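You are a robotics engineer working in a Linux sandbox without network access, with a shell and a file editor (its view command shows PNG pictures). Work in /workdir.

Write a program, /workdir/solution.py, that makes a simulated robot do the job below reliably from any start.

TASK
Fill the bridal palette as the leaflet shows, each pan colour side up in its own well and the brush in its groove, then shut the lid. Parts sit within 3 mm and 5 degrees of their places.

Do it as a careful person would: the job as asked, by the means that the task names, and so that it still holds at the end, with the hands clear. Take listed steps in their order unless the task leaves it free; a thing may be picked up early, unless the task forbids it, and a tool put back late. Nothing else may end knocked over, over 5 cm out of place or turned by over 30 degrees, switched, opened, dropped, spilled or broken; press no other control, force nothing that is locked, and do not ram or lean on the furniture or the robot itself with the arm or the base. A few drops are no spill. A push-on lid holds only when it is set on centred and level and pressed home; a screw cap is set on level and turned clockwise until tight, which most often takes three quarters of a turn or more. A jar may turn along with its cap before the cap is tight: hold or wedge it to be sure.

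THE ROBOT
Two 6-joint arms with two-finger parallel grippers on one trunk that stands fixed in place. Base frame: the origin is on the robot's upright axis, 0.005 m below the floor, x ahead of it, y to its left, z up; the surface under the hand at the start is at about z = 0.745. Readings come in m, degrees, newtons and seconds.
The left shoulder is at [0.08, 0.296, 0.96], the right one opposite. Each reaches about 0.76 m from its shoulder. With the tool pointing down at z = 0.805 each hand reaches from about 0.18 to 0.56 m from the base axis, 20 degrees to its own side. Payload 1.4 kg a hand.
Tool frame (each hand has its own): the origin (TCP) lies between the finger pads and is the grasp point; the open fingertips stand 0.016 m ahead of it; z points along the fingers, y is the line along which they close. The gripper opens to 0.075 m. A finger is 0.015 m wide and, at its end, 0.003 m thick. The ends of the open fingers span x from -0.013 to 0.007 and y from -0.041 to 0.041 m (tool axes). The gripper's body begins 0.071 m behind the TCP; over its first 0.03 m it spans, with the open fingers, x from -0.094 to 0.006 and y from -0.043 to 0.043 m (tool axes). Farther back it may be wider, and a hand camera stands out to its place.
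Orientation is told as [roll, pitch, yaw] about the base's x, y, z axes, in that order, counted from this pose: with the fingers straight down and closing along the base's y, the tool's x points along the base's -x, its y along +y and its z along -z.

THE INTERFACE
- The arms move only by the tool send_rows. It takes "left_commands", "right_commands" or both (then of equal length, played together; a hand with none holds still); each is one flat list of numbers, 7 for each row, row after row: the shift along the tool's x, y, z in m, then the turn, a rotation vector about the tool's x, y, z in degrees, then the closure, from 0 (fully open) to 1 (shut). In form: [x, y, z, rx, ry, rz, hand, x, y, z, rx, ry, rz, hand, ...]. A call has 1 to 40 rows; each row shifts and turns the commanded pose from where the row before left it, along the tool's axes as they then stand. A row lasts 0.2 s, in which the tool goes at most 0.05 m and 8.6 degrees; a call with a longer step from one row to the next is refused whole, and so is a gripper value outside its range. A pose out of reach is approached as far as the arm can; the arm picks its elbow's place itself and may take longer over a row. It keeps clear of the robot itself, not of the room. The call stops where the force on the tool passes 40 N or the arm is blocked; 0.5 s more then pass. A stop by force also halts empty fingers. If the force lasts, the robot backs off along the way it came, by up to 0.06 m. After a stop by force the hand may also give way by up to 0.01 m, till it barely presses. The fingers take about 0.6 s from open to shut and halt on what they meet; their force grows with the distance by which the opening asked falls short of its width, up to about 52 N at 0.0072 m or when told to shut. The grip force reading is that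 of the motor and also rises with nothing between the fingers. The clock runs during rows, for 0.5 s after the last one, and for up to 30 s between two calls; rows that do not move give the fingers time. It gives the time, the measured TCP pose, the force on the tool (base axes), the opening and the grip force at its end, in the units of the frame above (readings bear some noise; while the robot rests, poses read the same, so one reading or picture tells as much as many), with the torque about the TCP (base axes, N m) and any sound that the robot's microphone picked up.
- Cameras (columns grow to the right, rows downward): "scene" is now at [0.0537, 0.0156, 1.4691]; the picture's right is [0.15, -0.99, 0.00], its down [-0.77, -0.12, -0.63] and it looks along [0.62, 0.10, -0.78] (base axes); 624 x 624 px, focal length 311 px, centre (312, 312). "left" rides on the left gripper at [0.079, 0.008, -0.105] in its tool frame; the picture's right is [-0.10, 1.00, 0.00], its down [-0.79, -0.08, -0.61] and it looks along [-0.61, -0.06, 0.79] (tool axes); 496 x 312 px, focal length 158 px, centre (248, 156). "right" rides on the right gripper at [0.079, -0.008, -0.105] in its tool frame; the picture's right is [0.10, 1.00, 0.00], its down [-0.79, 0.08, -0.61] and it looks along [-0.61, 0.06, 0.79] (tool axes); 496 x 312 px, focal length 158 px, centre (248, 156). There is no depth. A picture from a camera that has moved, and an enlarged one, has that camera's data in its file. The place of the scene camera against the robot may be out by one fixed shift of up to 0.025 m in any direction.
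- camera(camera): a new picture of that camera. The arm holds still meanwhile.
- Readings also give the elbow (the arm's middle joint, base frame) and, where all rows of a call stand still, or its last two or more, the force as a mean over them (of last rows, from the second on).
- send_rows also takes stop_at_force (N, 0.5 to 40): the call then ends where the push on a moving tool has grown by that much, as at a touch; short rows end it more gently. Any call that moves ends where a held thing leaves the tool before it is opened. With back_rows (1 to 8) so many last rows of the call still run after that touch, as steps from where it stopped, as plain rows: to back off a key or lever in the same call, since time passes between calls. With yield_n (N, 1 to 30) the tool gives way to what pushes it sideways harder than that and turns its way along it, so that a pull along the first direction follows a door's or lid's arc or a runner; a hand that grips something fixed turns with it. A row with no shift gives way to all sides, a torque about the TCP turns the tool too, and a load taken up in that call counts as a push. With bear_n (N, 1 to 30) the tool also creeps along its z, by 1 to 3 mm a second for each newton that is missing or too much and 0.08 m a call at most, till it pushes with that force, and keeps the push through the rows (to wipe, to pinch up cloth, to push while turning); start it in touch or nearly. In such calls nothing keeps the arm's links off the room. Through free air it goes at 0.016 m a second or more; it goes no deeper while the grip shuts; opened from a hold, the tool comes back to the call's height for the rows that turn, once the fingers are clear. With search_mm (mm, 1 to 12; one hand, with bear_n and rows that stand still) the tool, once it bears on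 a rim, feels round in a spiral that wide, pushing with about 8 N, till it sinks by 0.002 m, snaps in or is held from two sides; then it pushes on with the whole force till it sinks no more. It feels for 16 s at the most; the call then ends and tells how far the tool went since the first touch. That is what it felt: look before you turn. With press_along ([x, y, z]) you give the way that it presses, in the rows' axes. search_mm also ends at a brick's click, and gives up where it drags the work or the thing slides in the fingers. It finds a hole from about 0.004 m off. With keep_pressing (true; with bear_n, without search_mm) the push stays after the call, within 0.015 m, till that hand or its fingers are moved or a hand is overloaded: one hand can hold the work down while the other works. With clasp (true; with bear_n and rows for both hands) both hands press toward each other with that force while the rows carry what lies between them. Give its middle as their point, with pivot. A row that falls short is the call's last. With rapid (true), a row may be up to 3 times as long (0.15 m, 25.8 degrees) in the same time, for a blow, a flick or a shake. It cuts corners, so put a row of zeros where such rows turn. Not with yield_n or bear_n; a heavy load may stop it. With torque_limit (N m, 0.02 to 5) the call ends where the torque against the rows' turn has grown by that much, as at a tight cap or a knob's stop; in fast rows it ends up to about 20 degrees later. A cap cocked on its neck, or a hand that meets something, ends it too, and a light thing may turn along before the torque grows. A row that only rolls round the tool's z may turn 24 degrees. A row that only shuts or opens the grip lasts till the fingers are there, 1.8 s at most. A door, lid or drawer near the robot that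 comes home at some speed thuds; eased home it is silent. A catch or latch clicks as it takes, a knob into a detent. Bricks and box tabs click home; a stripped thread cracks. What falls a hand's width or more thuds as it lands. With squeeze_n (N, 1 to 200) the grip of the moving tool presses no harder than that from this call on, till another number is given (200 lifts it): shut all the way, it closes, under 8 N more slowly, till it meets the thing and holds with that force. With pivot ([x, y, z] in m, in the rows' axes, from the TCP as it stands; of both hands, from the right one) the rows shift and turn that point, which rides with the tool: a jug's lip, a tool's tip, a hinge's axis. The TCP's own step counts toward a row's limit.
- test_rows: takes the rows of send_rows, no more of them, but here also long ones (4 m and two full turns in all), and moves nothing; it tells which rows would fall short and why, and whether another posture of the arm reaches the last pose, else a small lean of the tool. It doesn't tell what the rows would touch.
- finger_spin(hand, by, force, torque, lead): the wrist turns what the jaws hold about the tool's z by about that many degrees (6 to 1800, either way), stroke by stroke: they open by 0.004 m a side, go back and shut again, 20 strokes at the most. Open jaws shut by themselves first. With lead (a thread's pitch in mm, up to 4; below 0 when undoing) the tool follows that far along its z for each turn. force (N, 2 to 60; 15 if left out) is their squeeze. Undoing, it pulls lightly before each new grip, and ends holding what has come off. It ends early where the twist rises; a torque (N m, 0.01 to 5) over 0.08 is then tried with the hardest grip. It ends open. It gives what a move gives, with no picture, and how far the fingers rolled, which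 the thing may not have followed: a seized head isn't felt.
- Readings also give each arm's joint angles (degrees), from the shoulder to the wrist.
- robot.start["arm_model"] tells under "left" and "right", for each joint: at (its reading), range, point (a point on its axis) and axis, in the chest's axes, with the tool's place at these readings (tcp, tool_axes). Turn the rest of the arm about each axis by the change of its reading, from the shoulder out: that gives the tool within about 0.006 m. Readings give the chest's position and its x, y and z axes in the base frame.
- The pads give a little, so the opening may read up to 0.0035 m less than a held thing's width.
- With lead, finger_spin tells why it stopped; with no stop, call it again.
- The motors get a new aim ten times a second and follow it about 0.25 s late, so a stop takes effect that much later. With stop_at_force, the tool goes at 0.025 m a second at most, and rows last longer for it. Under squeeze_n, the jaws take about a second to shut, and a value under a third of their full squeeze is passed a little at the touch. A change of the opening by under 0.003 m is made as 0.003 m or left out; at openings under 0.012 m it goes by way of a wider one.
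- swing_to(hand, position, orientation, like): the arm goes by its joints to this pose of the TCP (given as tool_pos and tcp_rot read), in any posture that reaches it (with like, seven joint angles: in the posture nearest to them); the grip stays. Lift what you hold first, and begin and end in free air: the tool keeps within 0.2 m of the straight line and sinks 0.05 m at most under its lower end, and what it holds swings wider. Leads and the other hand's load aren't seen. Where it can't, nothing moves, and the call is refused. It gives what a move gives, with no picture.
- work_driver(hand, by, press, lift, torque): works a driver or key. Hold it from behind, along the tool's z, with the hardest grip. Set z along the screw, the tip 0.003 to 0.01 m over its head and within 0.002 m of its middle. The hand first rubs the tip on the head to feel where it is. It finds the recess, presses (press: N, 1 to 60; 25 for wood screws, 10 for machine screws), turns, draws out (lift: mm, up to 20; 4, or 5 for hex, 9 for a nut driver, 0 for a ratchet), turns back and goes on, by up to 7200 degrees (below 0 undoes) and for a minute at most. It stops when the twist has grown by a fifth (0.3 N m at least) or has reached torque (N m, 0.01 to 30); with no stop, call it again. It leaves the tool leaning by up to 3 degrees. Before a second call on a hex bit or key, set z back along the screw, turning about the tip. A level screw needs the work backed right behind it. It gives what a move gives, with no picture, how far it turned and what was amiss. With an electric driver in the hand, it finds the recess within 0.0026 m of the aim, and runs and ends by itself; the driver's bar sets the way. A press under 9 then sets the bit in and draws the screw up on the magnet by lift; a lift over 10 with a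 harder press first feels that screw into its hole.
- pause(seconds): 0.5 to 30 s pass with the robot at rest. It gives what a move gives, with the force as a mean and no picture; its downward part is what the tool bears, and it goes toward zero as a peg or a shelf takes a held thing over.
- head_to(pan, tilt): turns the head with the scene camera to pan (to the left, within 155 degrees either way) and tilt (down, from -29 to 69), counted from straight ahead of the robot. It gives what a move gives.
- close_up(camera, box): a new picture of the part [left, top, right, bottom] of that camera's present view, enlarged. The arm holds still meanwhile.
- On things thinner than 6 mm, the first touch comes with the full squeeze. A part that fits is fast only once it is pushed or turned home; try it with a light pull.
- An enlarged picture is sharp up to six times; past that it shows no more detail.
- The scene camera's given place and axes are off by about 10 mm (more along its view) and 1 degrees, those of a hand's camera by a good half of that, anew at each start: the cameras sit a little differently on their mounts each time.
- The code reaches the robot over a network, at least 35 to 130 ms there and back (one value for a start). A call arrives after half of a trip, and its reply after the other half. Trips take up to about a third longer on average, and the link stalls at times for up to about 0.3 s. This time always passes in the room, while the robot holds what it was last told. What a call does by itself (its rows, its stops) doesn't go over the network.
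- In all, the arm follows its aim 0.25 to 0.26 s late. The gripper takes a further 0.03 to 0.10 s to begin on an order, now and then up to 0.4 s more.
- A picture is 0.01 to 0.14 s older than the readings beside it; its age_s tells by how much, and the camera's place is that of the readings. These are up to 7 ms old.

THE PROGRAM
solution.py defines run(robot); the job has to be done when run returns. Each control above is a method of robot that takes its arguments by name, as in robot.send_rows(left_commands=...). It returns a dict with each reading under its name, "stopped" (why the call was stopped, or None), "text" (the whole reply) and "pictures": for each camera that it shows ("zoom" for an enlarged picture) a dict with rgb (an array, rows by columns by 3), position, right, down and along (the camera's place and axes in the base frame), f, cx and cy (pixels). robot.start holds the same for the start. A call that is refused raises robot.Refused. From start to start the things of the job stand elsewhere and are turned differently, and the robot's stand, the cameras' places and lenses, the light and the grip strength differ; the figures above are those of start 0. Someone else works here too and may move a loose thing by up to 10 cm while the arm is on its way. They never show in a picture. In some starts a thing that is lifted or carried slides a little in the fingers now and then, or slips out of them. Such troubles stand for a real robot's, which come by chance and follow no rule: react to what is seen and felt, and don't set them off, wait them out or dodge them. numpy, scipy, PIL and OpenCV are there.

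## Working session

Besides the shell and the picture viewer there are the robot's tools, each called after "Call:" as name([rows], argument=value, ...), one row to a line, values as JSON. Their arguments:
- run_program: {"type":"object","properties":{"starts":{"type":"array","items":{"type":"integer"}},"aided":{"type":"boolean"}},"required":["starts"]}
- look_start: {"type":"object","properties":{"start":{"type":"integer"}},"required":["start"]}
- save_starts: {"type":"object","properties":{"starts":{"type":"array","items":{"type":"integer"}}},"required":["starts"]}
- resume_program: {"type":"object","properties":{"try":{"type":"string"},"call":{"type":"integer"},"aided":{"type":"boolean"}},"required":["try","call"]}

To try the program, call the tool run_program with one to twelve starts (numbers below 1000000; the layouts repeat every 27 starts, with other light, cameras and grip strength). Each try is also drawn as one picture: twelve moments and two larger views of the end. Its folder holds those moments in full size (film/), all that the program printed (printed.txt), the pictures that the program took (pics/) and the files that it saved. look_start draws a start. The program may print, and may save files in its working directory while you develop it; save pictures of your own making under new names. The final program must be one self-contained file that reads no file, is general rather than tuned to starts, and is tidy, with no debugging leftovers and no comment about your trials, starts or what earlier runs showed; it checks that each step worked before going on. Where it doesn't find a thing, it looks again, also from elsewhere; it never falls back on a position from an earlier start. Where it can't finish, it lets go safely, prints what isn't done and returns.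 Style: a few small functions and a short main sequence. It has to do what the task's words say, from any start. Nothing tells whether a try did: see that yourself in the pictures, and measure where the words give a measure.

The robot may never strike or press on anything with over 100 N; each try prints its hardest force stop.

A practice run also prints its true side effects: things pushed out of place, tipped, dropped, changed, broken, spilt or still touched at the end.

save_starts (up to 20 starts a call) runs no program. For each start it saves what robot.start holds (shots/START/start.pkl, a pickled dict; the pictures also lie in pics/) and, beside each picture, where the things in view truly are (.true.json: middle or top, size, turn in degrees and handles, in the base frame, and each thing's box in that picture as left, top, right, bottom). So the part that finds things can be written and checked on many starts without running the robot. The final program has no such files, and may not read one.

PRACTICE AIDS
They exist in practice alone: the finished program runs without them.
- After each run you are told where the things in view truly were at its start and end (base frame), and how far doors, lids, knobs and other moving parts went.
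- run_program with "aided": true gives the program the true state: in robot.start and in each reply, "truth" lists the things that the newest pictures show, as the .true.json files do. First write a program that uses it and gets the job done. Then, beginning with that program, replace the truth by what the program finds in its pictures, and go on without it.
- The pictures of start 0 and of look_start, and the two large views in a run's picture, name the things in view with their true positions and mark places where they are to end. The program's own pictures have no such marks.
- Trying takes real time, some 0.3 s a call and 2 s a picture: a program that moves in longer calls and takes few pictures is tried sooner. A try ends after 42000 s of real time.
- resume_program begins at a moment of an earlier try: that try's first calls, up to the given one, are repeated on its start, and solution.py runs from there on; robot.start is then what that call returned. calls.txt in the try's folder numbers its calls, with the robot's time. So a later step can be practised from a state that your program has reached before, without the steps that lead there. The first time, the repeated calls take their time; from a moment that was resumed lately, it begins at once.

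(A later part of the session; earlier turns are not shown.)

```bash
cd /workdir; cat dev/d_arm.py; cat dev/f_plan.py
```

```text
# ---------------------------------------------------------------- arms

SIDES = {"left": 1, "right": -1}
TIP = pose((6 * MM, 0, 16 * MM))            # the fingertips in the tool frame; hand poses refer to them
WIDEST = 75 * MM
WRIST_TO_TIP = TIP[:3, 3] + (0.044, 0, 0.1662)
UPPER_ARM, FOREARM, ELBOW_KINK, WRIST = 0.264, np.hypot(0.245, 0.06), np.arctan2(0.06, 0.245), 0.0741
JOINT_RANGE = np.array([[-100, -40, 30, -80, -75, -112], [100, 100, 160, 84, 75, 112]]) * DEG
PLAY = np.array([0.34, 1.4, 0.76, 0.67, 0.63, 0.55]) * DEG     # how far friction lets each joint trail its aim
SAG = np.array([0, 0.17, 0.08, 0.05, 0, 0]) * DEG
STIFFNESS = np.array([80, 80, 80, 10, 10, 10])                 # of the joints, in N m per radian
TRUNK_FRONT, TRUNK_TOP, SHOULDER_RADIUS = 0.169, 0.865, 0.07


def arm_root(side):
    return np.array([0.06, 0.3 * SIDES[side], 0.96])


def forward(side, joints):
    """The hand pose for these joint angles."""
    pitches = np.cumsum(joints[1:4]) - (0, ELBOW_KINK, 0)
    links = np.array([UPPER_ARM, FOREARM, WRIST])
    swing = spin(UP * joints[0])
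    wrist = swing @ (0.02 + links @ np.sin(pitches), 0, links @ np.cos(pitches))
    axes = swing @ spin([0, pitches[2], 0]) @ spin([joints[4], 0, 0]) @ spin(UP * joints[5])
    return pose(arm_root(side) + wrist + axes @ WRIST_TO_TIP, axes)


def inverse(side, hands):
    """The joint angles for one hand pose or many; out of reach the elbow comes out straight."""
    x, y, z = np.moveaxis(hands[..., :3, 3] - hands[..., :3, :3] @ WRIST_TO_TIP - arm_root(side), -1, 0)
    swing = np.arctan2(y, x)
    cos, sin = np.cos(swing)[..., None], np.sin(swing)[..., None]
    outward, sideways = cos * hands[..., 0, :] + sin * hands[..., 1, :], cos * hands[..., 1, :] - sin * hands[..., 0, :]
    pitch = np.arctan2(outward[..., 2], hands[..., 2, 2]) % (2 * np.pi)
    out, up = np.hypot(x, y) - 0.02 - WRIST * np.sin(pitch), z - WRIST * np.cos(pitch)
    bend = np.arccos(np.clip((out ** 2 + up ** 2 - UPPER_ARM ** 2 - FOREARM ** 2) / (2 * UPPER_ARM * FOREARM), -1, 1))
    shoulder = np.arctan2(out, up) - np.arctan2(FOREARM * np.sin(bend), UPPER_ARM + FOREARM * np.cos(bend))
    elbow = bend + ELBOW_KINK
    return np.stack([swing, shoulder, elbow, pitch - shoulder - elbow, -np.arcsin(np.clip(sideways[..., 2], -1, 1)),
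                     np.arctan2(sideways[..., 0], sideways[..., 1])], axis=-1)


def finger_points(opening, heights):
    """Corners of both fingers' cross-sections at these distances behind the tips, in the hand's frame."""
    return np.array([[(x, side * (opening / 2 + y), -height) for height in heights
                      for x in np.linspace(0, -14 * MM - 0.8 * height, 3) for y in (0, 3 * MM + 0.28 * height)]
                     for side in (-1, 1)])


BULK = np.vstack([lattice((-100, -50, 0), (-55, 0, 55), (-87,)), lattice((84,), (-20, 20), (-112,)),
                  lattice((98,), (-20, 20), (-130,))]) * MM         # corners of the gripper's body and its camera


class Arm:
    """One arm as its motors read it, driven so as to make up for the friction of its joints."""

    def __init__(self, robot, side):
        self.robot, self.side = robot, side
        self.heard = ""
        self.note(robot.start)
        self.aim = self.read
        self.trend = np.zeros(6)
        self.closure = 0.0

    def note(self, reply):
        self.heard += str(reply.get("heard", ""))
        self.load = reply[self.side + "_contact_force"][2]
        axes = Rotation.from_euler("xyz", reply[self.side + "_tcp_rot"], degrees=True).as_matrix() @ DOWNWARD
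        self.read = pose(reply[self.side + "_tool_pos"], axes) @ TIP
        self.joints = inverse(self.side, self.read)
        self.opening = reply[self.side + "_opening"]

    def send(self, aims, **options):
        """Plays rows through these sets of joint aims, and keeps track of the pose that the motors aim at."""
        tool, rows = self.aim @ inv(TIP), []
        for aim in aims:
            start, end = tool, forward(self.side, aim) @ inv(TIP)
            for share in np.linspace(0, 1, step_count(start, end, 0.048, 8.3 * DEG) + 1)[1:]:
                step = inv(tool) @ blend(start, end, share)
                shift, turn = step[:3, 3].round(4), (spin_vector(step) / DEG).round(2)
                tool = tool @ pose(shift, spin(turn * DEG))
                rows += [float(value) for value in (*shift, *turn, self.closure)]
        for first in range(0, len(rows), 280):
            reply = self.robot.send_rows(**{self.side + "_commands": rows[first:first + 280]}, **options)
            self.note(reply)
            if reply["stopped"] or "out of reach" in reply["text"]:
                self.aim = self.read
                raise Trouble(f"the {self.side} arm was stopped short")
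        self.aim = tool @ TIP

    def drive(self, targets, stride, **options):
        """Goes in straight lines through the targets, each joint led by as much as it trails."""
        here, joints, aims = self.read, self.joints, []
        for target in targets:
            count = step_count(here, target, stride, 6 * DEG)
            shares = np.arange(1, count + 1) / count
            if target is targets[-1]:
                shares = np.r_[shares[:-1], 1 - np.array([0.4, 0.12, 0]) / count]
            for share in shares:
                step = inverse(self.side, blend(here, target, share)) - joints
                joints = joints + step
                self.trend = np.clip(self.trend + np.clip(step / (0.03 * DEG), -1, 1), -1, 1)
                aims.append(joints + self.trend * PLAY - SAG)
            here = target
        self.send(aims + aims[-1:], **options)

    def renew_aim(self):
        """In free air, sets the motors' aim outright, since a stop leaves it uncertain."""
        tool = self.read @ inv(TIP)
        angles = Rotation.from_matrix(tool[:3, :3] @ DOWNWARD).as_euler("xyz", degrees=True)
        reply = self.robot.swing_to(hand=self.side, position=tool[:3, 3].tolist(), orientation=angles.tolist())
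        self.aim, self.trend = self.read, np.zeros(6)
        self.note(reply)

    def bear(self, force):
        """Presses straight down on what the hand touches, with each joint aimed as far off as that bends it."""
        levers = np.array([(forward(self.side, self.joints + step) - forward(self.side, self.joints))[2, 3]
                           for step in np.eye(6) * 1e-5]) / 1e-5
        self.trend = np.zeros(6)
        self.send(np.linspace(inverse(self.side, self.aim), self.joints - SAG - force * levers / STIFFNESS, 6)[1:])

    def spread(self, opening):
        """Sets the opening for the next move."""
        self.closure = float(np.clip(1 - opening / WIDEST, 0, 1))

    def work_fingers(self, opening, **options):
        """Opens or shuts the fingers, with the joints eased first so that the hand stays where it is."""
        self.trend, eased = np.zeros(6), self.joints - SAG
        self.send([eased])
        self.spread(opening)
        self.send([eased] * 2, **options)


class Hand(Arm):
    """An arm with its camera. Its poses are told in the scene camera's world, to which each look ties it."""

    def __init__(self, robot, side):
        super().__init__(robot, side)
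        self.camera = Camera(robot, side)
        self.mount = inv(self.read) @ camera_pose(self.camera.whole)
        self.shift, self.twist = pose(), pose()
        self.corrections = []
        self.holding = None

    @property
    def place(self):
        return self.shift @ self.read @ self.twist

    def correct(self, place):
        self.shift = pose(place[:3, 3] - self.read[:3, 3])
        self.twist = pose(axes=self.read[:3, :3].T @ place[:3, :3])

    def still_holds(self):
        if self.holding and self.opening < 2 * half_width(self.holding[0]) - 6 * MM:
            self.holding = None
        return bool(self.holding)

    def remember(self):
        self.corrections.append(np.r_[self.shift[:3, 3], spin_vector(self.twist)])

    def recall(self, other):
        """Goes back to the usual correction, since the last look may have been at a thing that had been moved."""
        if self.corrections or other.corrections:
            self.shift = pose(np.median(self.corrections * 2 + other.corrections[:3], axis=0)[:3])
        if self.corrections:
            self.twist = pose(axes=spin(np.median(self.corrections, axis=0)[3:]))

    def as_read(self, places):
        return inv(self.shift) @ places @ inv(self.twist)

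    def strain(self, places):
        """A cost of poses that grows as a joint nears the end of its range, or the hand the robot's trunk."""
        joints, corners = inverse(self.side, self.as_read(places)), carry(self.as_read(places), BULK)
        leeway = np.minimum(joints - JOINT_RANGE[0], JOINT_RANGE[1] - joints).min(axis=-1)
        gap = np.minimum(np.maximum(corners[..., 0] - TRUNK_FRONT, corners[..., 2] - TRUNK_TOP),
                         norm((corners - arm_root(self.side))[..., :2], axis=-1) - SHOULDER_RADIUS).min(axis=-1)
        return (np.exp(1 - leeway / (8 * DEG)) + np.exp(3.5 - gap / (6 * MM)) + 0.2 * joints[..., 5] ** 2
                + 100 * ((leeway < -5 * DEG) | (gap < 5 * MM)))

    def over(self, place, height):
        """The pose raised by that height, and drawn toward the shoulder as far as the arm needs it."""
        inward = (arm_root(self.side) - place[:3, 3]) * (1, 1, 0)
        shares = np.linspace(0, 2 * height, 8)
        places = np.array([pose(UP * height + inward * share) @ place for share in shares])
        return places[np.argmin(self.strain(places) + 40 * shares)]

    def go(self, *places, stride=0.03, **options):
        self.drive([self.as_read(place) for place in places], stride, **options)

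    def settle(self, target):
        """Goes to a near target. The joints stick and slip, so that may take a few short moves."""
        lead = np.zeros(3)
        for _ in range(3):
            self.go(pose(lead) @ target, stride=0.004)
            error = (self.place - target)[:3, 3]
            if norm(error * (1, 1, 0.6)) < 1.3 * MM:
                return
            lead -= 0.4 * np.clip(error, -3 * MM, 3 * MM)

    def touch_down(self, target, beyond):
        """Sinks to the target, and on by no more than beyond. Tells whether something bears the hand."""
        for depth in np.arange(4 * MM, beyond + 1 * MM, 4 * MM):
            self.go(raised(target, -depth), stride=0.005)
            if (self.place - target)[2, 3] + depth > 3.5 * MM:
                return True
        return False

    def park(self):
        rest = self.shift @ hand_pose((0.25, 0.48 * SIDES[self.side], 0.92), 0, 0) @ self.twist
        rise = max(0, 0.9 - self.read[2, 3])
        if norm((rest - self.place)[:3, 3]) > 0.01:
            for way in ([self.over(self.place, rise / 2), self.over(self.place, rise), rest], [rest]):
                with suppress(Trouble):
                    self.go(*way, stride=0.04)
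                    break
            self.renew_aim()

    def look(self, points):
        view = self.camera.view(self.place @ self.mount, points)
        give = (3 if self.holding and self.opening > 20 * MM else -1) * MM
        for finger in finger_points(self.opening + give, (-1 * MM, 70 * MM)):
            view.cover(carry(self.place, finger))
        return view

    def sight_fingers(self):
        """Finds where the camera sits on its mount, from two looks at the open fingertips that agree."""
        eyes = []
        for darkness in (0.42, 0.42, 0.36, 0.36, 0.5, 0.5, 0.42):
            tips = np.array([(0, side * (self.opening / 2 + 1.2 * MM), 0) for side in (-1, 1)])
            view = self.camera.view(self.mount, tips * 1.8)
            rays = np.c_[(fingertips(view, darkness) - view.centre) / view.focus, (1, 1)] @ self.mount[:3, :3].T
            across = [np.eye(3) - np.outer(ray, ray) / (ray @ ray) for ray in rays]
            eye = np.linalg.pinv(sum(across)) @ (across[0] @ tips[0] + across[1] @ tips[1])
            if norm(across[0] @ (eye - tips[0])) < 2 * MM and norm(eye - self.mount[:3, 3]) < 45 * MM:
                alike = [other for other in eyes if norm(other - eye) < 1.5 * MM]
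                if alike:
                    self.mount[:3, 3] = (eye + alike[0]) / 2
                    return
                eyes.append(eye)
            self.go(pose((0, -0.04 * SIDES[self.side], -0.01)) @ self.place)
        raise Trouble(f"the {self.side} camera does not show its fingertips")

# ---------------------------------------------------------------- choosing grips and ways

ROOMS = np.array([18, 12, 8]) * MM          # by how much the fingers may open wider than a part
RELEASE = 5 * MM
RELAY_COST = 3.0                            # what it is worth to avoid putting a part down on the way


def crowding(relief, places, opening):
    """A cost of hand poses that grows as the fingers, the gripper's body or its camera come near to things."""
    fingers = carry(places, finger_points(opening, np.array([0, 4, 9, 15, 30, 55]) * MM).reshape(-1, 3))
    bulk = carry(places, BULK)
    cost = 4 * np.exp(np.minimum((lookup(relief[-1], bulk) - bulk[..., 2]).max(axis=-1) / (8 * MM), 4))
    for heights, weight in zip(relief, (5, 1.2, 0.4, 0.1)):
        depths = np.clip((lookup(heights, fingers) - fingers[..., 2]) / (3 * MM), 0, 1)
        cost = cost + weight * (0.7 * depths.max(axis=-1) + 0.06 * depths.sum(axis=-1))
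    return cost


def grips(name):
    """Hand poses in the part's frame, by symmetry and kind, and how awkward each is."""
    kinds = lattice(*(((0, np.pi), (-0.04, -0.02, -0.005, 0.02)) if name == "brush" else ((0,), (0,))),
                    np.arange(-21, 73, 3) * DEG)
    places = []
    for yaw, along, lean in kinds:
        depth = (3 if name == "brush" else 4.5 if name in SQUARES else 7) + 14 * min(0, np.sin(lean))
        tip = np.array([4 * np.sin(lean) - 7 * np.cos(lean), 0, -depth]) * MM
        places.append(level((along, 0, 0), yaw) @ hand_pose(tip, 0, lean))
    leans = kinds[:, 2] / DEG
    awkward = np.abs(leans - 15) / 40 + np.maximum(0, -leans) / 8 + np.abs(kinds[:, 1] + 0.005) / 0.05
    holds = symmetries(name)[:, None] @ np.array(places)
    return holds, awkward + 5 * np.abs(holds[..., 2, 1])


def laying_cost(hand, relief, name, places):
    """A cost of hand poses for laying a part in; under a strong lean the camera sees the wells badly."""
    places = raised(places, 4 * MM)
    lean = np.arccos(np.clip(-places[..., 2, 2], -1, 1))
    return (hand.strain(places) + crowding(relief, places, 2 * half_width(name) + 1 * MM) / 2
            + (np.maximum(0, lean - 24 * DEG) / (6 * DEG)) ** 2 + 3 * np.abs(places[..., 2, 1]))


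def best_grip(scene, hands, name, part, relief, relay_cost):
    """The cost, hand, grip and opening that serve best to take the part and then to lay it in."""
    holds, awkward = grips(name)
    choices = []
    for hand in hands:
        laying = laying_cost(hand, relief, name, scene.palette @ seat(name) @ holds).min(axis=0)
        base = awkward + np.minimum(laying, relay_cost) + hand.strain(part @ holds)
        likely = base < base.min() + 15
        for rank, opening in enumerate(2 * half_width(name) + ROOMS):
            costs = base[likely] + crowding(relief, part @ holds[likely], opening) + 0.4 * rank
            choices.append((costs.min(), hand, holds[likely][np.argmin(costs)], opening))
    return min(choices, key=lambda choice: choice[0])


def relay_pose(scene, hands, hand):
    """Where a hand best puts its part on the bare table, to be taken anew."""
    name, held = hand.holding
    relief, grip = scene.relief(name), inv(held)
    lean = np.clip(np.arctan2(-grip[2, 0], -grip[2, 2]), 0, 38 * DEG)
    drop = carry(hand_pose((0, 0, 0), 0, lean) @ held, body(name))[:, 2].min()
    places = np.array([hand_pose((x, y, scene.table - drop), yaw, lean) for x, y, yaw in
                       lattice(np.arange(0.25, 0.5, 0.025), np.arange(-0.4, 0.41, 0.04), np.arange(0, 360, 20) * DEG)])
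    extent = body(name, 22 * MM).max(axis=0)
    around = carry(places @ held, lattice(np.linspace(-1, 1, 9), np.linspace(-1, 1, 5), (0,)) * extent)
    taken = lookup(relief[2], around) > scene.table + 2 * MM
    costs = (hand.strain(places) + crowding(relief, places, 2 * half_width(name) + ROOMS[0])
             + 2 * taken.any(axis=1) + 30 * taken.mean(axis=1) + norm(places[:, :2, 3] - (0.32, 0), axis=1) / 0.15)
    shortlist = [index for turn in range(18) for index in turn + 18 * np.argsort(costs[turn::18])[:4]
                 if costs[index] < 50]
    best, least = None, np.inf
    for index in sorted(shortlist, key=lambda index: costs[index]):
        if costs[index] < least:
            part = places[index] @ held
            cost = costs[index] + best_grip(scene, hands, name, level(part[:3, 3], heading(part)), relief, 10)[0]
            if cost < least:
                best, least = places[index], cost
    if best is None:
        raise Trouble(f"there is no room to put the {name} down")
    return best


def travel(scene, hand, target):
    """Takes a hand to the target, clear of everything; a part is carried low."""
    name, held = hand.holding or (None, None)
    heights = scene.relief(name)[-1]
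    points = np.vstack([BULK, *finger_points(WIDEST, (0, 0.04)), *([carry(held, body(name))] if name else [])])
    clearance = 12 * MM if name else 40 * MM
    choices = []
    for height, bend in lattice((0.04, 0.06, 0.09, 0.13, 0.17), (0.0, 0.05, -0.04, 0.1)):
        first, last = (hand.over(end, max(0, scene.table + height - end[2, 3])) for end in (hand.place, target))
        halfway = forward(hand.side, (inverse(hand.side, first) + inverse(hand.side, last)) / 2)
        halfway[:3, 3] = (first + last)[:3, 3] / 2 - (bend, 0, 0)
        way = np.array([blend(end, halfway, share) for end in (first, last) for share in np.linspace(0, 1, 12)])
        swept = carry(way, points)
        lack = max(0, clearance - (swept[..., 2] - lookup(heights, swept)).min())
        cost = 500 * lack + 20 * height + 4 * abs(bend) + max(3, hand.strain(way).max())
        choices.append((cost, first, halfway, last))
    hand.go(*min(choices, key=lambda choice: choice[0])[1:], target)
```

```bash
cd /workdir; cat dev/e_scene.py
```

```text
# ---------------------------------------------------------------- the table from above

CELL = 2 * MM
MAP_X, MAP_Y = np.arange(0.1, 0.8, CELL), np.arange(-0.62, 0.62, CELL)
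MARGINS = (1, 2, 4, 8)                      # in cells: the widenings of the height map that a pose is tried against


def cells(points):
    """The map's column and row for points on the table."""
    return (points[..., 1::-1] - (MAP_Y[0], MAP_X[0])) / CELL


def cell_point(index, height):
    row, column = np.unravel_index(index, (len(MAP_X), len(MAP_Y)))
    return np.array([MAP_X[row], MAP_Y[column], height])


def lookup(layer, points):
    columns, rows = np.moveaxis(np.int32(np.round(cells(points))), -1, 0)
    return layer[np.clip(rows, 0, len(MAP_X) - 1), np.clip(columns, 0, len(MAP_Y) - 1)]


def paint(layer, pixels, value):
    return cv2.fillConvexPoly(layer, cv2.convexHull(np.int32(np.round(pixels))), value)


def from_above(views, height):
    """The views' colours on the map's cells at that height, and where any of them shows the cell."""
    points = np.stack(np.broadcast_arrays(MAP_X[:, None], MAP_Y, height), axis=-1)
    colours, shown = np.zeros(points.shape, np.float32), np.zeros(points.shape[:2], bool)
    for view in views:
        pixels = view.project(points)
        free = sample(view.free, pixels) > 0.9
        colours[free] = sample(view.rgb, pixels)[free]
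        shown |= free
    return colours, shown


def backdrop(colours, shown):
    """The cells that show no table but the leaflet or the room behind it."""
    _, labels, sizes, _ = cv2.connectedComponentsWithStats(np.uint8((likeness(colours, "wood") > 0.5) | ~shown))
    other = np.uint8((labels == 0) | (sizes[labels, cv2.CC_STAT_AREA] < 300))
    labels = cv2.connectedComponents(cv2.morphologyEx(other, cv2.MORPH_OPEN, disc(12)))[1]
    return cv2.dilate(np.uint8(np.isin(labels, labels[-1]) & (labels > 0)), disc(2)) > 0


def matches(layer, shapes, yaws, height, count):
    """The level poses at which a layer best matches the shapes, given as (points, weight) and painted in turn."""
    reach = int(max(norm(points[:, :2], axis=1).max() for points, _ in shapes) / CELL) + 1
    scores = []
    for yaw in yaws:
        kernel = np.zeros((2 * reach + 1, 2 * reach + 1), np.float32)
        for points, weight in shapes:
            paint(kernel, carry(level((0, 0, 0), yaw), points)[:, 1::-1] / CELL + reach, weight)
        kernel /= np.where(kernel > 0, kernel[kernel > 0].sum(), -kernel[kernel < 0].sum())
        scores.append(cv2.filter2D(np.float32(layer), -1, kernel, borderType=cv2.BORDER_REPLICATE))
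    scores, found = np.array(scores), []
    for _ in range(count):
        turn, index = divmod(np.argmax(scores), layer.size)
        found.append((level(cell_point(index, height), yaws[turn]), scores.max()))
        row, column = np.unravel_index(index, layer.shape)
        alike = np.abs(wrap(yaws - yaws[turn])) < np.pi / 2
        scores[alike, max(0, row - 12):row + 13, max(0, column - 12):column + 13] = -1
    return found


def tilted(place, angle):
    """The pose itself, and tipped by that angle to six sides."""
    return [place] + [place @ pose(axes=spin(axis * angle)) for axis in circle(1, 6)[0]]


def overlap(name, place, other_name, other_place):
    """Whether the middle of either of two parts lies within the other."""
    return any(np.all(np.abs((inv(outer) @ inner)[:2, 3]) < body(kind).max(axis=0)[:2].clip(13 * MM))
               for kind, outer, inner in ((name, place, other_place), (other_name, other_place, place)))


def is_seated(name, error, slack):
    """Whether a part with this pose against its seat lies over its place."""
    if name == "brush":
        return np.all(np.abs([*error[:2, 3], heading(error)]) / slack < (1.9 * MM, 2.5 * MM, 2 * DEG))
    turned = name in SQUARES and abs(wrap(heading(error), np.pi / 2)) > 4 * DEG * slack
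    return norm(error[:2, 3]) < 2.5 * MM * slack and not turned


class Scene:
    """What the scene camera last showed: the palette, the parts, and how high everything else stands."""

    def __init__(self, robot):
        self.robot = robot
        self.camera = Camera(robot, "scene")
        self.eye = camera_pose(self.camera.whole)
        self.table, self.levelled = 0.745, False
        self.palette, self.lid = None, LID_OPEN
        self.parts, self.filled = {}, {}        # the poses of all parts, and of the seated ones in the palette's frame
        self.just_laid, self.visited = [], []
        self.brush_lead = 1.1 * MM              # how far along its groove the brush is aimed off the middle

    def look(self, points):
        return self.camera.view(self.eye, points)

    def turn_head(self, pan, tilt):
        self.robot.head_to(pan=pan, tilt=tilt)
        self.eye, self.levelled = camera_pose(self.robot.camera(camera="scene")["pictures"]["scene"]), False

    def survey(self, other_views=()):
        """Finds everything anew, in one picture of each half of the table and in any other views."""
        views = [self.look(lattice((0.2, 0.76), (0.02 * -side, 0.58 * side), (self.table,))) for side in (-1, 1)]
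        self.find_palette(views)
        for view in views:
            view.place = self.eye
        views = [*views, *other_views]
        for view in views:
            view.cover(carry(self.palette @ lid_pose(self.lid), lid_body(4 * MM)))
        self.find_parts(views)
        self.map_ground(views[:2])

    def behind_lid(self, palettes, part):
        """Whether, with the palette at each of these poses, the open lid is over a part or in front of it."""
        sight = np.linspace(part[:3, 3], self.along_sight(self.eye, part, self.table + 0.11)[:3, 3], 3)
        x, y, _ = np.moveaxis(carry(inv(palettes), sight), -1, 0)
        return np.any((np.abs(x) < PALETTE[0] + 20 * MM) & (y > HINGE) & (y < HINGE + 120 * MM), axis=-1)

    def find_palette(self, views):
        """Finds the open palette. Its level top also tells the table's height and the camera's true tilt."""
        colours, shown = from_above(views, self.table + PALETTE[2])
        colours[~shown | (MAP_X < 0.22)[:, None]] = WOOD
        dark = -np.clip(np.maximum(3 * np.ptp(colours, axis=2), colours.max(axis=2)), 0.45, 0.85)
        wells = [(carry(seat(name), body(name, -2 * MM)), -2) for name in list(LEAFLET)[:-1]]
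        shapes = [(base_body(14 * MM) - (0, 14 * MM, 0), -1), (base_body(), 1), *wells]
        model = palette_model(self.filled)
        for guess, _ in matches(dark, shapes, np.arange(0, 360, 4) * DEG, self.table + PALETTE[2], 3):
            view = self.look(carry(guess, base_body(25 * MM)))
            guess = seek(view, model, guess, 10 * MM, (0,) if self.levelled else np.linspace(-0.04, 0.04, 5))
            place, quality = fit(view, model, guess, (0.03, 0.1))
            if quality > 0.45:
                break
        else:
            raise Trouble("the palette is not to be seen")
        self.check_seats(view, place)
        if not self.levelled:
            self.eye = level(place[:3, 3], heading(place)) @ inv(place) @ self.eye
            self.table, self.levelled = place[2, 3] - PALETTE[2], True
        self.palette = level(self.along_sight(self.eye, place, self.table + PALETTE[2])[:3, 3], heading(place))

    def check_seats(self, view, palette):
        """Checks the part that was just laid in, and less strictly that the earlier ones are still there."""
        slacks = dict.fromkeys(self.filled, 2)
        slacks.update({name: min(2, 1 + self.visits(name, self.palette @ seat(name)) / 6) for name in self.just_laid})
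        self.filled, self.just_laid = {}, []
        for name, slack in slacks.items():
            seen, quality = self.fit_on(view, name, palette @ seat(name), 0)
            error = inv(palette @ seat(name)) @ seen
            if quality > 0.4 / slack and is_seated(name, error, slack):
                self.filled[name] = seat(name) @ pose(error[:3, 3] / 2)
            elif name == "brush" and norm(error[:2, 3]) < 7 * MM:
                self.brush_lead -= 0.6 * error[0, 3]

    def lid_is_up(self):
        """Whether the filled palette still lies open to view."""
        filled = dict(self.filled)
        try:
            self.survey()
            return len(self.filled) == len(filled)
        except Trouble:
            return False
        finally:
            self.filled = filled

    def find_lid(self):
        """Whether the lid lies flat on the palette; if it does, it tells anew where the palette stands."""
        top = self.palette[2, 3]
        colours, _ = from_above([self.look(carry(self.palette, base_body(0.12)))], top + LID_THICKNESS)
        yaws = heading(self.palette) + np.arange(-40, 41, 2) * DEG
        red = cv2.morphologyEx(np.float32(likeness(colours, "lid")), cv2.MORPH_CLOSE, disc(5))
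        (place, score), = matches(red, [(base_body(14 * MM), -1), (base_body(), 1)], yaws, top, 1)
        if score > 0.65:
            self.palette = place
        return score > 0.65

    @staticmethod
    def along_sight(eye, place, height):
        """The pose moved along the line of sight to that height."""
        sight = place[:3, 3] - eye[:3, 3]
        return pose(sight * (height - place[2, 3]) / sight[2]) @ place

    def fit_on(self, view, name, guess, tilt):
        """Fits a part that lies about as high as guessed and may be tilted by about that much."""
        starts = [guess] if name == "brush" or not tilt else tilted(guess, tilt)
        fits = [fit(view, part_model(name), start, (4 * MM, 0.2), (8, 5, 3, 3, 3)) for start in starts]
        fits = [(place, quality) for place, quality in fits if slope(place) < STEEPEST or name == "brush"]
        place, quality = max(fits, key=lambda result: result[1] - 0.1 * slope(result[0]), default=(guess, 0.0))
        if name == "brush":
            butt, neck = (self.along_sight(view.place, place @ pose((x, 0, 0)), guess[2, 3])[:3, 3]
                          for x in HANDLE[0, [0, -1]])
            place = point_brush(view, level((butt + neck) / 2, np.arctan2(*(neck - butt)[1::-1])))
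        return self.along_sight(view.place, place, guess[2, 3]), quality

    def find_parts(self, views):
        """Gives each part its likeliest place. One that has gone behind the lid likely still lies there."""
        colours, shown = from_above(views, self.table + 16 * MM)
        colours[backdrop(colours, shown)] = WOOD
        found = [(1.9, name, place) for name, place in self.parts.items() if self.behind_lid(self.palette, place)]
        found += [each for name in LEAFLET if name not in self.filled for each in self.sightings(name, views, colours)]
        self.parts = {name: self.palette @ inside for name, inside in self.filled.items()}
        for merit, name, place in sorted(found, key=lambda each: self.visits(*each[1:]) - each[0]):
            if merit > 1.2 and not any(overlap(name, place, *other) for other in self.parts.items()):
                self.parts.setdefault(name, place)

    def visits(self, name, place):
        """How often a hand has gone for the part at that place before."""
        return sum(name == sought and norm((place - spot)[:2, 3]) < 10 * MM for sought, spot in self.visited)

    def sightings(self, name, views, colours):
        """The places that look most like a part, each with a merit from 0 to 3."""
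        yaws = np.arange(0, 180, 4) if name == "brush" else np.arange(0, 90, 10) if name in SQUARES else np.zeros(1)
        shapes = [(body(name, 7 * MM), -1), (body(name), 1)]
        if name == "brush":
            shapes = [(points * (0.77, 1, 1), weight) for points, weight in shapes]
        layer, light = likeness(colours, name), colours.max(axis=2)
        if name == "cream":
            layer *= np.clip((light - 0.6) / 0.2, 0, 1) * np.clip((0.77 * light - colours.min(axis=2)) / 0.07, 0.3, 1)
        for guess, score in matches(layer, shapes, yaws * DEG, self.table + 16 * MM, 3):
            if score > 0.2:
                guess = guess @ pose((-HANDLE_MIDDLE * (name == "brush"), 0, 0))
                view = max(views, key=lambda view: sample(view.free, view.project(carry(guess, body(name)))).sum())
                place, quality = self.fit_on(view, name, guess, 22 * DEG)
                wells = [norm((self.palette @ seat(square) - place)[:2, 3]) for square in SQUARES]
                like_empty_well = name == "cream" and min(wells) < 8 * MM
                yield 2 * score + quality - 0.8 * like_empty_well, name, place

    def map_ground(self, views):
        """Maps the boards, and whatever else is neither bare table, palette nor part."""
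        for view in views:
            view.cover(carry(self.palette, base_body(4 * MM)))
            for name, place in self.parts.items():
                view.cover(carry(place, body(name, 4 * MM)))
        colours, shown = from_above(views, self.table + BOARD_HEIGHT)
        light = colours.max(axis=2)
        felt = np.uint8((likeness(colours, "felt") > 0.5) & (light > 0.3))
        boards = np.zeros_like(felt)
        solid = cv2.morphologyEx(felt, cv2.MORPH_OPEN, disc(2))
        joined = solid.copy()
        for name, place in self.parts.items():
            paint(joined, cells(carry(place, body(name, 12 * MM))), 1)
        labels = cv2.connectedComponents(joined)[1] * solid
        for label in np.unique(labels)[1:]:
            paint(boards, np.argwhere(labels == label)[:, ::-1], 1)
        boards = cv2.dilate(boards & (felt | ~shown), disc(2))
        other = np.uint8(shown & (felt == 0) & ((likeness(colours, "wood") < 0.5) | (light < 0.25)))
        other = cv2.morphologyEx(other, cv2.MORPH_OPEN, np.ones((3, 3)))
        self.ground = np.float32(self.table + np.maximum(boards * BOARD_HEIGHT, other * 21 * MM))
        for name, place in self.parts.items():
            if name not in self.filled:
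                height = self.table + self.footing(name, place, boards) + stand(name)
                self.parts[name] = self.along_sight(self.eye, place, height)

    def footing(self, name, place, boards):
        """How high over the table a loose part rests: on the palette, on a board, or tilted over a board's edge."""
        dip = half_width(name) * np.sin(slope(place))
        if np.all(np.abs(carry(inv(self.palette), place[:3, 3])[:2]) < PALETTE[:2]):
            return PALETTE[2] - min(dip, WELL_DEPTH / 2)
        on_board = lookup(boards, carry(place, body(name, -4 * MM))).mean()
        return max(dip, BOARD_HEIGHT * min(1, 2 * on_board))

    def relief(self, without=None):
        """Height maps of all things but one, widened by each of MARGINS."""
        hulls = [carry(place, body(name)) for name, place in self.parts.items()
                 if name != without and not (without == "palette" and name in self.filled)]
        if without != "palette":
            lid = self.palette @ lid_pose(self.lid)
            hulls.append(carry(self.palette, base_body()))
            hulls += [carry(lid, (lid_body() - (0, k * LID_LENGTH, 0)) / (1, 20, 1)) for k in range(20)]
        heights = self.ground.copy()
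        for hull in hulls:
            heights = np.maximum(heights, paint(np.zeros_like(heights), cells(hull), hull[:, 2].max()))
        return [cv2.dilate(heights, disc(margin)) for margin in MARGINS]
```

```bash
cd /workdir; cat dev/g_parts.py dev/i_main.py
```

```text
# ---------------------------------------------------------------- handling the parts

def sight_palette(scene, hand, points, span):
    """Corrects the hand's pose by how its camera sees the palette, which may be off by the span."""
    view = hand.look(points)
    if hand.holding:
        view.cover(carry(hand.place @ hand.holding[1], body(hand.holding[0], 2 * MM)))
    model = palette_model(scene.filled)
    guess = seek(view, model, scene.palette, span, np.linspace(-span, span, 5))
    seen, quality = fit(view, model, guess, (0.03, 0.1), (20, 14, 10, 7, 5, 3, 3, 3)[0 if span > 0.01 else 2:])
    if quality < (0.62 if span > 0.01 else 0.52) * (1 - 0.04 * len(scene.filled)):
        raise Trouble("the palette is not where it was")
    hand.correct(scene.palette @ inv(seen) @ hand.place)


def visit_palette(scene, hand, lookout):
    """Takes a hand to a pose over the palette and corrects it there."""
    travel(scene, hand, lookout)
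    span = 30 * MM if hand.corrections else 45 * MM
    sight_palette(scene, hand, carry(scene.palette, base_body(span)), span)
    hand.remember()


def sight_part(hand, name, guess, span):
    """The pose at which a hand's camera sees a part, which may be off by the span. Edge on, it tells nothing."""
    eye = carry(inv(guess), (hand.place @ hand.mount)[:3, 3])
    if name != "brush" and eye[2] < 0.15 * norm(eye) and span < 0.01:
        return guess
    view = hand.look(carry(guess, body(name, span + 3 * MM)))
    model = part_model(name)
    starts = [guess] if name == "brush" else tilted(guess, (22 if span > 0.01 else 10) * DEG)
    starts = [guess] + [seek(view, model, start, span, np.linspace(-span, span, 5)) for start in starts]
    fits = [fit(view, model, start, (span, 0.2), (16, 12, 8, 5, 3, 3, 3)) for start in starts]
    shifts = [norm((place - guess)[:3, 3]) / span for place, _ in fits]
    best = np.argmax([quality - (0.2 if span > 0.01 else 0.6) * norm(spin_vector(inv(guess) @ place)) - 0.1 * shift
                      for (place, quality), shift in zip(fits, shifts)])
    seen, quality = fits[best]
    if quality < (0.42 if name == "cream" and span < 0.01 else 0.5) or shifts[best] > 2.2:
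        raise Trouble(f"the {name} is not where it was")
    if name == "brush":
        across = np.cross(guess[:3, 2], seen[:3, 0])
        across /= norm(across)
        seen[:3, 1:3] = np.c_[across, np.cross(seen[:3, 0], across)]
    return seen


def close_in(hand, name, part, span):
    """Corrects the hand's pose by a lying part, and returns the part's pose as that hand's camera sees it."""
    seen = sight_part(hand, name, part, span)
    if slope(seen) > STEEPEST:
        raise Trouble(f"the {name} does not lie face up")
    shift = pose((part - seen)[:3, 3])
    hand.correct(shift @ hand.place)
    return shift @ seen


def check_hold(hand):
    """Measures anew how the part sits between the fingers."""
    name, held = hand.holding
    if not hand.still_holds():
        raise Trouble(f"the {name} is not in the fingers")
    for span in (6 * MM, 18 * MM):
        with suppress(Trouble):
            hand.holding = name, inv(hand.place) @ sight_part(hand, name, hand.place @ held, span)
            return
    raise Trouble(f"the {name} sits badly in the fingers")


def reach_round(hand, name, part, grip, relief):
    """Lowers the open fingers round a part, and returns its pose.

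    Fingers that land on something beside the part draw it away from that, and then come down anew.
    """
    for count, height in enumerate((12, 0, 0, 0) * 2):
        hand.settle(raised(part @ grip, height * MM))
        part = close_in(hand, name, part, (5 if count % 4 < 3 else 9) * MM)
        error = (inv(part) @ hand.place - grip)[:3, 3]
        if norm(error[:2]) < 3 * MM and -2 * MM < error[2] < (1.5 if count % 4 < 3 else 4) * MM:
            break
        if count % 4 == 2 and error[2] > 4 * MM:
            asides = np.array([part @ grip @ pose((0, aside * MM, 0)) for aside in (0, -7, 7)])
            part = asides[np.argmin(crowding(relief, asides, hand.opening) + (0, 0.1, 0.1))] @ inv(grip)
            hand.spread(2 * half_width(name) + 6 * MM)
    if norm(error[:2]) > 6 * MM or error[2] + grip[2, 3] > PART_HEIGHT - stand(name):
        raise Trouble(f"the fingers do not get round the {name}")
    return part


def pick(scene, hands, name, relay_cost):
    """Takes a part with the hand that suits best, and returns that hand."""
    if name not in scene.parts:
        raise Trouble(f"the {name} is not to be seen")
    part, relief = scene.parts.pop(name), scene.relief(name)
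    scene.visited.append((name, part))
    cost, hand, grip, opening = best_grip(scene, hands, name, part, relief, relay_cost)
    if cost > 90:
        raise Trouble(f"the {name} is out of reach")
    hand.spread(WIDEST)
    travel(scene, hand, hand.over(part @ grip, 70 * MM))
    part = close_in(hand, name, part, 30 * MM if hand.corrections else 45 * MM)
    _, _, grip, opening = best_grip(scene, [hand], name, part, relief, relay_cost)
    hand.spread(opening)
    hand.go(hand.over(part @ grip, 60 * MM), raised(part @ grip, 28 * MM))
    part = reach_round(hand, name, close_in(hand, name, part, 9 * MM), grip, relief)
    hand.work_fingers(0, squeeze_n=20)
    hand.holding = name, inv(hand.place) @ part
    hand.go(raised(hand.place, 25 * MM), stride=0.01)
    check_hold(hand)
    return hand


def let_go(hand, room):
    hand.holding = None
    hand.work_fingers(hand.opening + room)
    hand.go(raised(hand.place, 15 * MM), hand.over(hand.place, 50 * MM), stride=0.012)


def put_down(scene, hands, hand):
    """Sets the held part down on a free spot of the table."""
    target = relay_pose(scene, hands, hand)
    travel(scene, hand, raised(target, 22 * MM))
    hand.touch_down(raised(target, 4 * MM), 24 * MM)
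    let_go(hand, ROOMS[1])


def hover(scene, hand, place, near, within):
    """Brings the held part to that pose over the palette, as the hand's camera sees the points near it."""
    for _ in range(5):
        hand.settle(place @ inv(hand.holding[1]))
        sight_palette(scene, hand, near, 5 * MM)
        error = (hand.place @ hand.holding[1] - place)[:3, 3]
        if norm(error[:2]) < within and abs(error[2]) < 3 * MM:
            return


def nest(scene, hand, goal, near):
    """Dips one corner of a square pan into its well and slides it against the walls there."""
    name, held = hand.holding
    bottom = pose(-UP * PART_HEIGHT)

    def tipped(corner, shift, height):
        move = pose((corner * shift + UP * height) * MM, spin(np.cross(UP, corner) * 8 * DEG))
        return goal @ bottom @ move @ inv(bottom)

    corners = lattice((-1, 1), (-1, 1), (0,))
    places = np.array([tipped(corner, -3, 4) for corner in corners]) @ inv(held)
    corner = corners[np.argmin(laying_cost(hand, scene.relief(name), name, places))]
    hover(scene, hand, tipped(corner, -3, 14), near, 1.8 * MM)
    hand.go(tipped(corner, -3, 4) @ inv(held), stride=0.003)
    with suppress(Trouble):
        sight_palette(scene, hand, near, 8 * MM)
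    hand.go(tipped(corner, 5, 3) @ inv(held), tipped(corner, 9, 4) @ inv(held), stride=0.003)


def lay_in(scene, hand, goal):
    """Lays the held part in its place and checks that it lies flat; the next survey checks it once more."""
    name = hand.holding[0]
    visit_palette(scene, hand, hand.over(goal @ inv(hand.holding[1]), 45 * MM))
    near = carry(scene.palette, base_body()) if name == "brush" else carry(goal, circle(65 * MM)[0])
    hand.go(raised(goal @ inv(hand.holding[1]), 22 * MM), stride=0.01)
    check_hold(hand)
    sight_palette(scene, hand, near, 8 * MM)
    if name in SQUARES:
        nest(scene, hand, goal, near)
    else:
        hover(scene, hand, raised(goal, WELL_DEPTH + 2 * MM), near, 1.3 * MM)
        hand.go(raised(goal @ inv(hand.holding[1]), 3 * MM), stride=0.005)
    let_go(hand, RELEASE)
    if name != "brush":
        sight_palette(scene, hand, near, 8 * MM)
        seen = sight_part(hand, name, raised(goal, 2 * MM), 7 * MM)
        if not -7 * MM < (seen - goal)[2, 3] < 4.3 * MM or slope(seen) > 8 * DEG:
            raise Trouble(f"the {name} does not lie flat in its well")
    scene.just_laid.append(name)


def place_part(scene, hands, name, attempt):
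    """Takes a part, unless a hand has one already, and lays it in, or else where it can be taken better."""
    holder = next((hand for hand in hands if hand.holding), None)
    hand = holder or pick(scene, hands, name, RELAY_COST * attempt)
    name, held = hand.holding
    goals = scene.palette @ seat(name) @ pose((scene.brush_lead * (name == "brush"), 0, 0)) @ symmetries(name)
    costs = laying_cost(hand, scene.relief(name), name, goals @ inv(held))
    too_deep = name in SQUARES and inv(held)[2, 3] < -8 * MM and attempt % 4 != 0
    if costs.min() > RELAY_COST * attempt + 1.5 or too_deep or (holder and attempt % 3 == 0):
        put_down(scene, hands, hand)
    else:
        lay_in(scene, hand, goals[np.argmin(costs)])

# ---------------------------------------------------------------- the job

MOST_TRIES = 14


def stand_back(scene, hands):
    """Takes the hands out of the scene camera's sight; one that holds a part stays low."""
    for hand, other in (hands, hands[::-1]):
        hand.recall(other)
        if hand.holding:
            hand.renew_aim()
            travel(scene, hand, hand_pose((0.27, 0.42 * SIDES[hand.side], scene.table + 45 * MM), 0, 0))
        if not hand.still_holds():
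            hand.park()


def look_elsewhere(scene, hands, attempt):
    """Surveys the table with the head turned another way, and with each hand's camera over its half."""
    views = []
    for hand in hands:
        if not hand.holding:
            side = SIDES[hand.side]
            lookout = 0.38 + 0.06 * (attempt % 2), (0.14 + 0.09 * (attempt % 3)) * side, scene.table + 0.17
            hand.go(hand_pose(lookout, 0, 0))
            views.append(hand.look(lattice((0.25, 0.75), (-0.1 * side, 0.55 * side), (scene.table,))))
            hand.park()
    scene.turn_head(10 * (-1) ** attempt, 55 + 4 * (attempt % 3))
    scene.survey(views)


def fill_palette(scene, hands, tries):
    """Looks at everything anew and deals with the part that is due. Tells whether all parts are in."""
    try:
        scene.survey()
    except Trouble:
        tries["look"] += 1
        look_elsewhere(scene, hands, tries["look"])
    due = [name for name in LEAFLET if name not in scene.filled]
    if not due:
        return True
    name = min(due, key=lambda name: tries[name] > 8)
    idle = not any(hand.holding for hand in hands)
    may_draw = idle and tries["draw"] < 6 and (not scene.filled or tries[name] == 3)
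    way = sliding_way(scene) if may_draw else None
    if way is not None:
        tries["draw"] += 1
        draw_palette(scene, hands, way)
    else:
        tries[name] += 1
        if idle and (name not in scene.parts or tries[name] % 5 == 0):
            look_elsewhere(scene, hands, tries[name])
        place_part(scene, hands, name, tries[name])
    return False


def persist(step, scene, hands):
    """Repeats a step until it tells that its work is done, or until one thing has been tried too often."""
    tries, reason = Counter(), "it does not stay as it is put"
    while max(tries.values(), default=0) < MOST_TRIES:
        try:
            stand_back(scene, hands)
            if step(scene, hands, tries):
                return
        except (Trouble, scene.robot.Refused) as trouble:
            reason = str(trouble)
            tries[reason] += 1
    raise Trouble(reason)


def give_up(scene, hands, reason):
    """Sets down what is held, takes the hands away and tells what is left undone."""
    for hand in hands:
        with suppress(Trouble, scene.robot.Refused):
            if hand.still_holds():
                put_down(scene, hands, hand)
            hand.park()
    undone = [f"the {name} is not laid in" for name in LEAFLET if name not in scene.filled] + ["the lid is not shut"]
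    print(f"Not done: {', '.join(undone)}. Last trouble: {reason}.")


def run(robot):
    scene, hands = Scene(robot), [Hand(robot, side) for side in SIDES]
    try:
        for hand in hands:
            hand.park()
            hand.sight_fingers()
        persist(fill_palette, scene, hands)
        persist(shut_lid, scene, hands)
        print("The palette is filled and its lid is shut.")
    except (Trouble, robot.Refused) as trouble:
        give_up(scene, hands, trouble)
```

```bash
cd /workdir; cat dev/h_palette.py
```

```text
# ---------------------------------------------------------------- handling the palette

LID_TIPPED = 60 * DEG                       # from here on the lid can be pushed down without shifting the base
ASIDE = 35 * MM                             # how far toward its own side the hand works on the lid


def stance_poses(scene, stances):
    places = np.tile(pose(), (len(stances), 1, 1))
    places[:, :3, :3] = Rotation.from_rotvec(stances[:, 2:] * UP).as_matrix()
    places[:, :2, 3], places[:, 2, 3] = stances[:, :2], scene.palette[2, 3]
    return places


def stance_cost(scene, stances):
    """How unhandy it is to have the palette at each (x, y, yaw), for both arms and for the parts around it."""
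    x, y, yaw = stances.T
    palettes = stance_poses(scene, stances)
    costs = ((x - 0.365) / 0.04) ** 2 + np.exp((0.33 - x) / 0.015) + (y / 0.09) ** 2
    for name, place in scene.parts.items():
        if name not in scene.filled:
            aside, behind = (inv(palettes) @ place)[:, :2, 3].T
            barred = (np.abs(aside) < PALETTE[0] + 45 * MM) & (behind > HINGE) & (name in (*SQUARES, "brush"))
            costs += 3 * scene.behind_lid(palettes, place) + 3 * barred
    return costs + np.abs(wrap(yaw + np.pi / 2)) / (10 * DEG)


def sliding_way(scene):
    """Free poses of the palette, one after another, that lead to a handier one; none if it stands well."""
    relief = scene.relief("palette")
    start = np.array([*scene.palette[:2, 3], heading(scene.palette)])
    outline = np.vstack([rectangle(*PALETTE[:2], 48)[0], base_body()]) * (1, 1.12, 0) + (0, 8 * MM, 0)
    lid = carry(lid_pose(scene.lid), lid_body())

    def spots(stances, points):
        flat = (points[:, 0] + 1j * points[:, 1]) * np.exp(1j * stances[..., 2:])
        return np.stack([flat.real + stances[..., :1], flat.imag + stances[..., 1:2]], axis=-1)

    def blocked(stances, heights=relief[2]):
        return ((lookup(heights, spots(stances, outline)) > scene.table + 2 * MM).sum(axis=-1)
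                + (spots(stances, lid)[..., 0] > max(0.6, spots(start, lid)[:, 0].max() + 5 * MM)).sum(axis=-1))

    def between(first, last):
        return first + np.linspace(0, 1, 16)[:, None, None] * (last - first)

    facing = start[2] + wrap(-np.pi / 2 - start[2])
    yaws = np.r_[np.linspace(start[2], facing, 4), facing - 10 * DEG, facing + 10 * DEG]
    stances = lattice(np.arange(0.28, 0.56, 0.01), start[1] + np.arange(-0.18, 0.181, 0.006), yaws)
    stances = np.vstack([stances[blocked(stances) == 0], start])
    first_legs = stances[np.all(np.diff(blocked(between(start, stances)), axis=0) <= 0, axis=0)]
    costs = stance_cost(scene, stances) - stance_cost(scene, start[None]) + 0.5 * blocked(stances, relief[-1])
    costs[norm((stances - start) * (1, 1, 0.1), axis=1) < 18 * MM] = 0
    for goal in stances[np.argsort(costs)][:min(600, np.sum(costs < -2))]:
        halts = first_legs[blocked(between(first_legs, goal)).sum(axis=0) == 0]
        if len(halts):
            lengths = sum(norm((halts - end) * (1, 1, 0.1), axis=1) ** 2 for end in (start, goal))
            grazes = sum(blocked(between(halts, end), relief[-1]).sum(axis=0) for end in (start, goal))
            halt = halts[np.argmin(lengths + 0.0005 * grazes)]
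            return stance_poses(scene, np.vstack([between(start, halt), between(halt, goal)[1:]])[:, 0])
    return None


def draw_palette(scene, hands, way):
    """Pinches the palette between two empty wells and slides it as far along the way as that grip allows."""
    relief, choices = scene.relief(), []
    for rank, pair in enumerate((("green", "purple"), ("gold", "brown"), ("cream", "pink"), ("purple", "brown"))):
        first, second = (seat(name)[:3, 3] * (1, 1, 0) for name in pair)
        opening = min(WIDEST, norm(second - first) - 4 * MM)
        for hand, (yaw, lean) in itertools.product(hands, lattice((-90, 90), range(0, 44, 4)) * DEG):
            middle = level((first + second) / 2, np.arctan2(*(second - first)[1::-1]) + yaw)
            grip = middle @ hand_pose((-5 * MM * np.cos(2 * lean), 0, -WELL_DEPTH), 0, lean)
            strains = np.maximum(hand.strain(way @ grip), hand.strain(raised(way @ grip, 25 * MM)))
            strains = np.maximum.accumulate(strains)
            count = np.sum(strains < 3)
            if count > 1 and not set(pair) & set(scene.filled):
                cost = crowding(relief, raised(way[0] @ grip, 8 * MM), opening) + strains[count - 1] - 0.4 * count
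                choices.append((cost + 2 * lean + 0.4 * rank, hand, way[:count] @ grip, opening))
    if not choices:
        raise Trouble("no hand can draw the palette")
    _, hand, places, opening = min(choices, key=lambda choice: choice[0])
    hand.spread(opening)
    visit_palette(scene, hand, hand.over(places[0], 70 * MM))
    hand.go(raised(places[0], 20 * MM), stride=0.015)
    sight_palette(scene, hand, carry(scene.palette, base_body(8 * MM)), 8 * MM)
    hand.go(raised(places[0], -1 * MM), stride=0.015)
    hand.work_fingers(0, squeeze_n=30)
    lead = np.zeros(3)
    for leg in np.array_split(places, min(len(places), 5)):
        hand.go(*pose(lead) @ leg[::-2][::-1], stride=0.015)
        lead[:2] = np.clip(lead[:2] + 0.7 * (leg[-1] - hand.place)[:2, 3], -0.015, 0.015)
    let_go(hand, 12 * MM)


def hold_base(scene, hand):
    """Bears from the side, with shut fingers, on a front corner of the palette, where the lid comes last."""
    side = SIDES[hand.side]
    spot = scene.palette @ hand_pose((-85 * MM * side, -37 * MM, 0), (90 - 62 * side) * DEG, 45 * DEG)
    lookout = scene.palette @ hand_pose((-70 * MM * side, -25 * MM, 60 * MM), (90 - 45 * side) * DEG, 20 * DEG)
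    hand.spread(WIDEST)
    visit_palette(scene, hand, lookout)
    hand.go(raised(spot, 50 * MM))
    sight_palette(scene, hand, carry(scene.palette, base_body(10 * MM)), 10 * MM)
    hand.spread(0)
    hand.go(raised(spot, 12 * MM), stride=0.008)
    hand.touch_down(raised(spot, 4 * MM), 16 * MM)
    hand.bear(15)
    if hand.load < 7 or norm((hand.place - spot)[:3, 3]) > 12 * MM:
        raise Trouble("the palette is not held down")


def on_lid(scene, hand, angle, radius, aside=0.0, beyond=0.0):
    """The hand as upright as it can be on the lid's back, with the fingertips that much beyond where they touch."""
    point = carry(scene.palette @ lid_pose(angle), (-aside * SIDES[hand.side], -radius, LID_THICKNESS))
    yaw = np.arctan2(*(point - arm_root(hand.side))[1::-1])
    leans = np.arange(11, 55) * DEG
    places = np.array([hand_pose(point, yaw, lean) @ pose((0, 0, beyond)) for lean in leans])
    return places[np.argmin(hand.strain(places) + 4 * leans)]


def tip_lid(scene, holder, closer, lead):
    """One hand holds the base while the other reaches behind the lid and tips it over, leading it by that much."""
    hold_base(scene, holder)
    closer.spread(WIDEST)
    visit_palette(scene, closer, on_lid(scene, closer, 85 * DEG, LID_LENGTH + 20 * MM, ASIDE))
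    arc = [on_lid(scene, closer, angle, LID_LENGTH, ASIDE, np.interp(angle, (np.pi / 2, LID_OPEN), (22 * MM, 38 * MM)))
           for angle in np.linspace(LID_OPEN, LID_TIPPED, 10)]
    behind = on_lid(scene, closer, LID_OPEN + 11 * DEG, LID_LENGTH + 28 * MM, ASIDE, 33 * MM)
    closer.spread(0)
    arc = [pose(-share * lead * scene.palette[:3, 1]) @ place for share, place in zip(np.linspace(1, 0.3, 10), arc)]
    closer.go(behind @ pose((0, 0, -90 * MM)))
    closer.go(behind, *arc, stride=0.015)
    holder.bear(0)
    outward = pose(-0.08 * SIDES[holder.side] * scene.palette[:3, 0])
    holder.go(holder.place @ pose((0, 0, -15 * MM)), raised(outward @ holder.place, 40 * MM), stride=0.015)
    holder.park()


def lower_lid(scene, hand):
    arc = [on_lid(scene, hand, angle, 112 * MM, ASIDE) for angle in np.linspace(LID_TIPPED, 4 * DEG, 9)]
    hand.spread(0)
    hand.go(raised(arc[0], 50 * MM))
    hand.go(*arc, stride=0.012)
    hand.park()
    if not scene.find_lid():
        raise Trouble("the lid is still open")


def press_lid(scene, hand):
    """Presses ever harder on the lid's front edge. Tells whether the catch clicked or bore more than it needs."""
    front = on_lid(scene, hand, 2 * DEG, 118 * MM)
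    hand.spread(0)
    hand.go(hand.over(front, 0.12), raised(front, 25 * MM))
    hand.heard, borne = "", 0
    if hand.touch_down(raised(front, 10 * MM), 24 * MM):
        for force in (12, 20, 28, 35, 40):
            if "click" not in hand.heard and borne < 30:
                hand.bear(force)
                borne = hand.load
        hand.bear(0)
    hand.park()
    return "click" in hand.heard or borne >= 30


def shut_lid(scene, hands, tries):
    """Goes on with the lid from where it stands. Tells whether it is shut and caught."""
    tries["lid"] += 1
    holder, closer = hands if (scene.palette[1, 3] < 0) == (tries["lid"] % 3 != 2) else hands[::-1]
    if scene.lid_is_up():
        tip_lid(scene, holder, closer, min(tries["lid"] + 1, 5) * 10 * MM)
        lower_lid(scene, closer)
    elif not scene.find_lid():
        lower_lid(scene, closer)
    return press_lid(scene, closer) and scene.find_lid()
```

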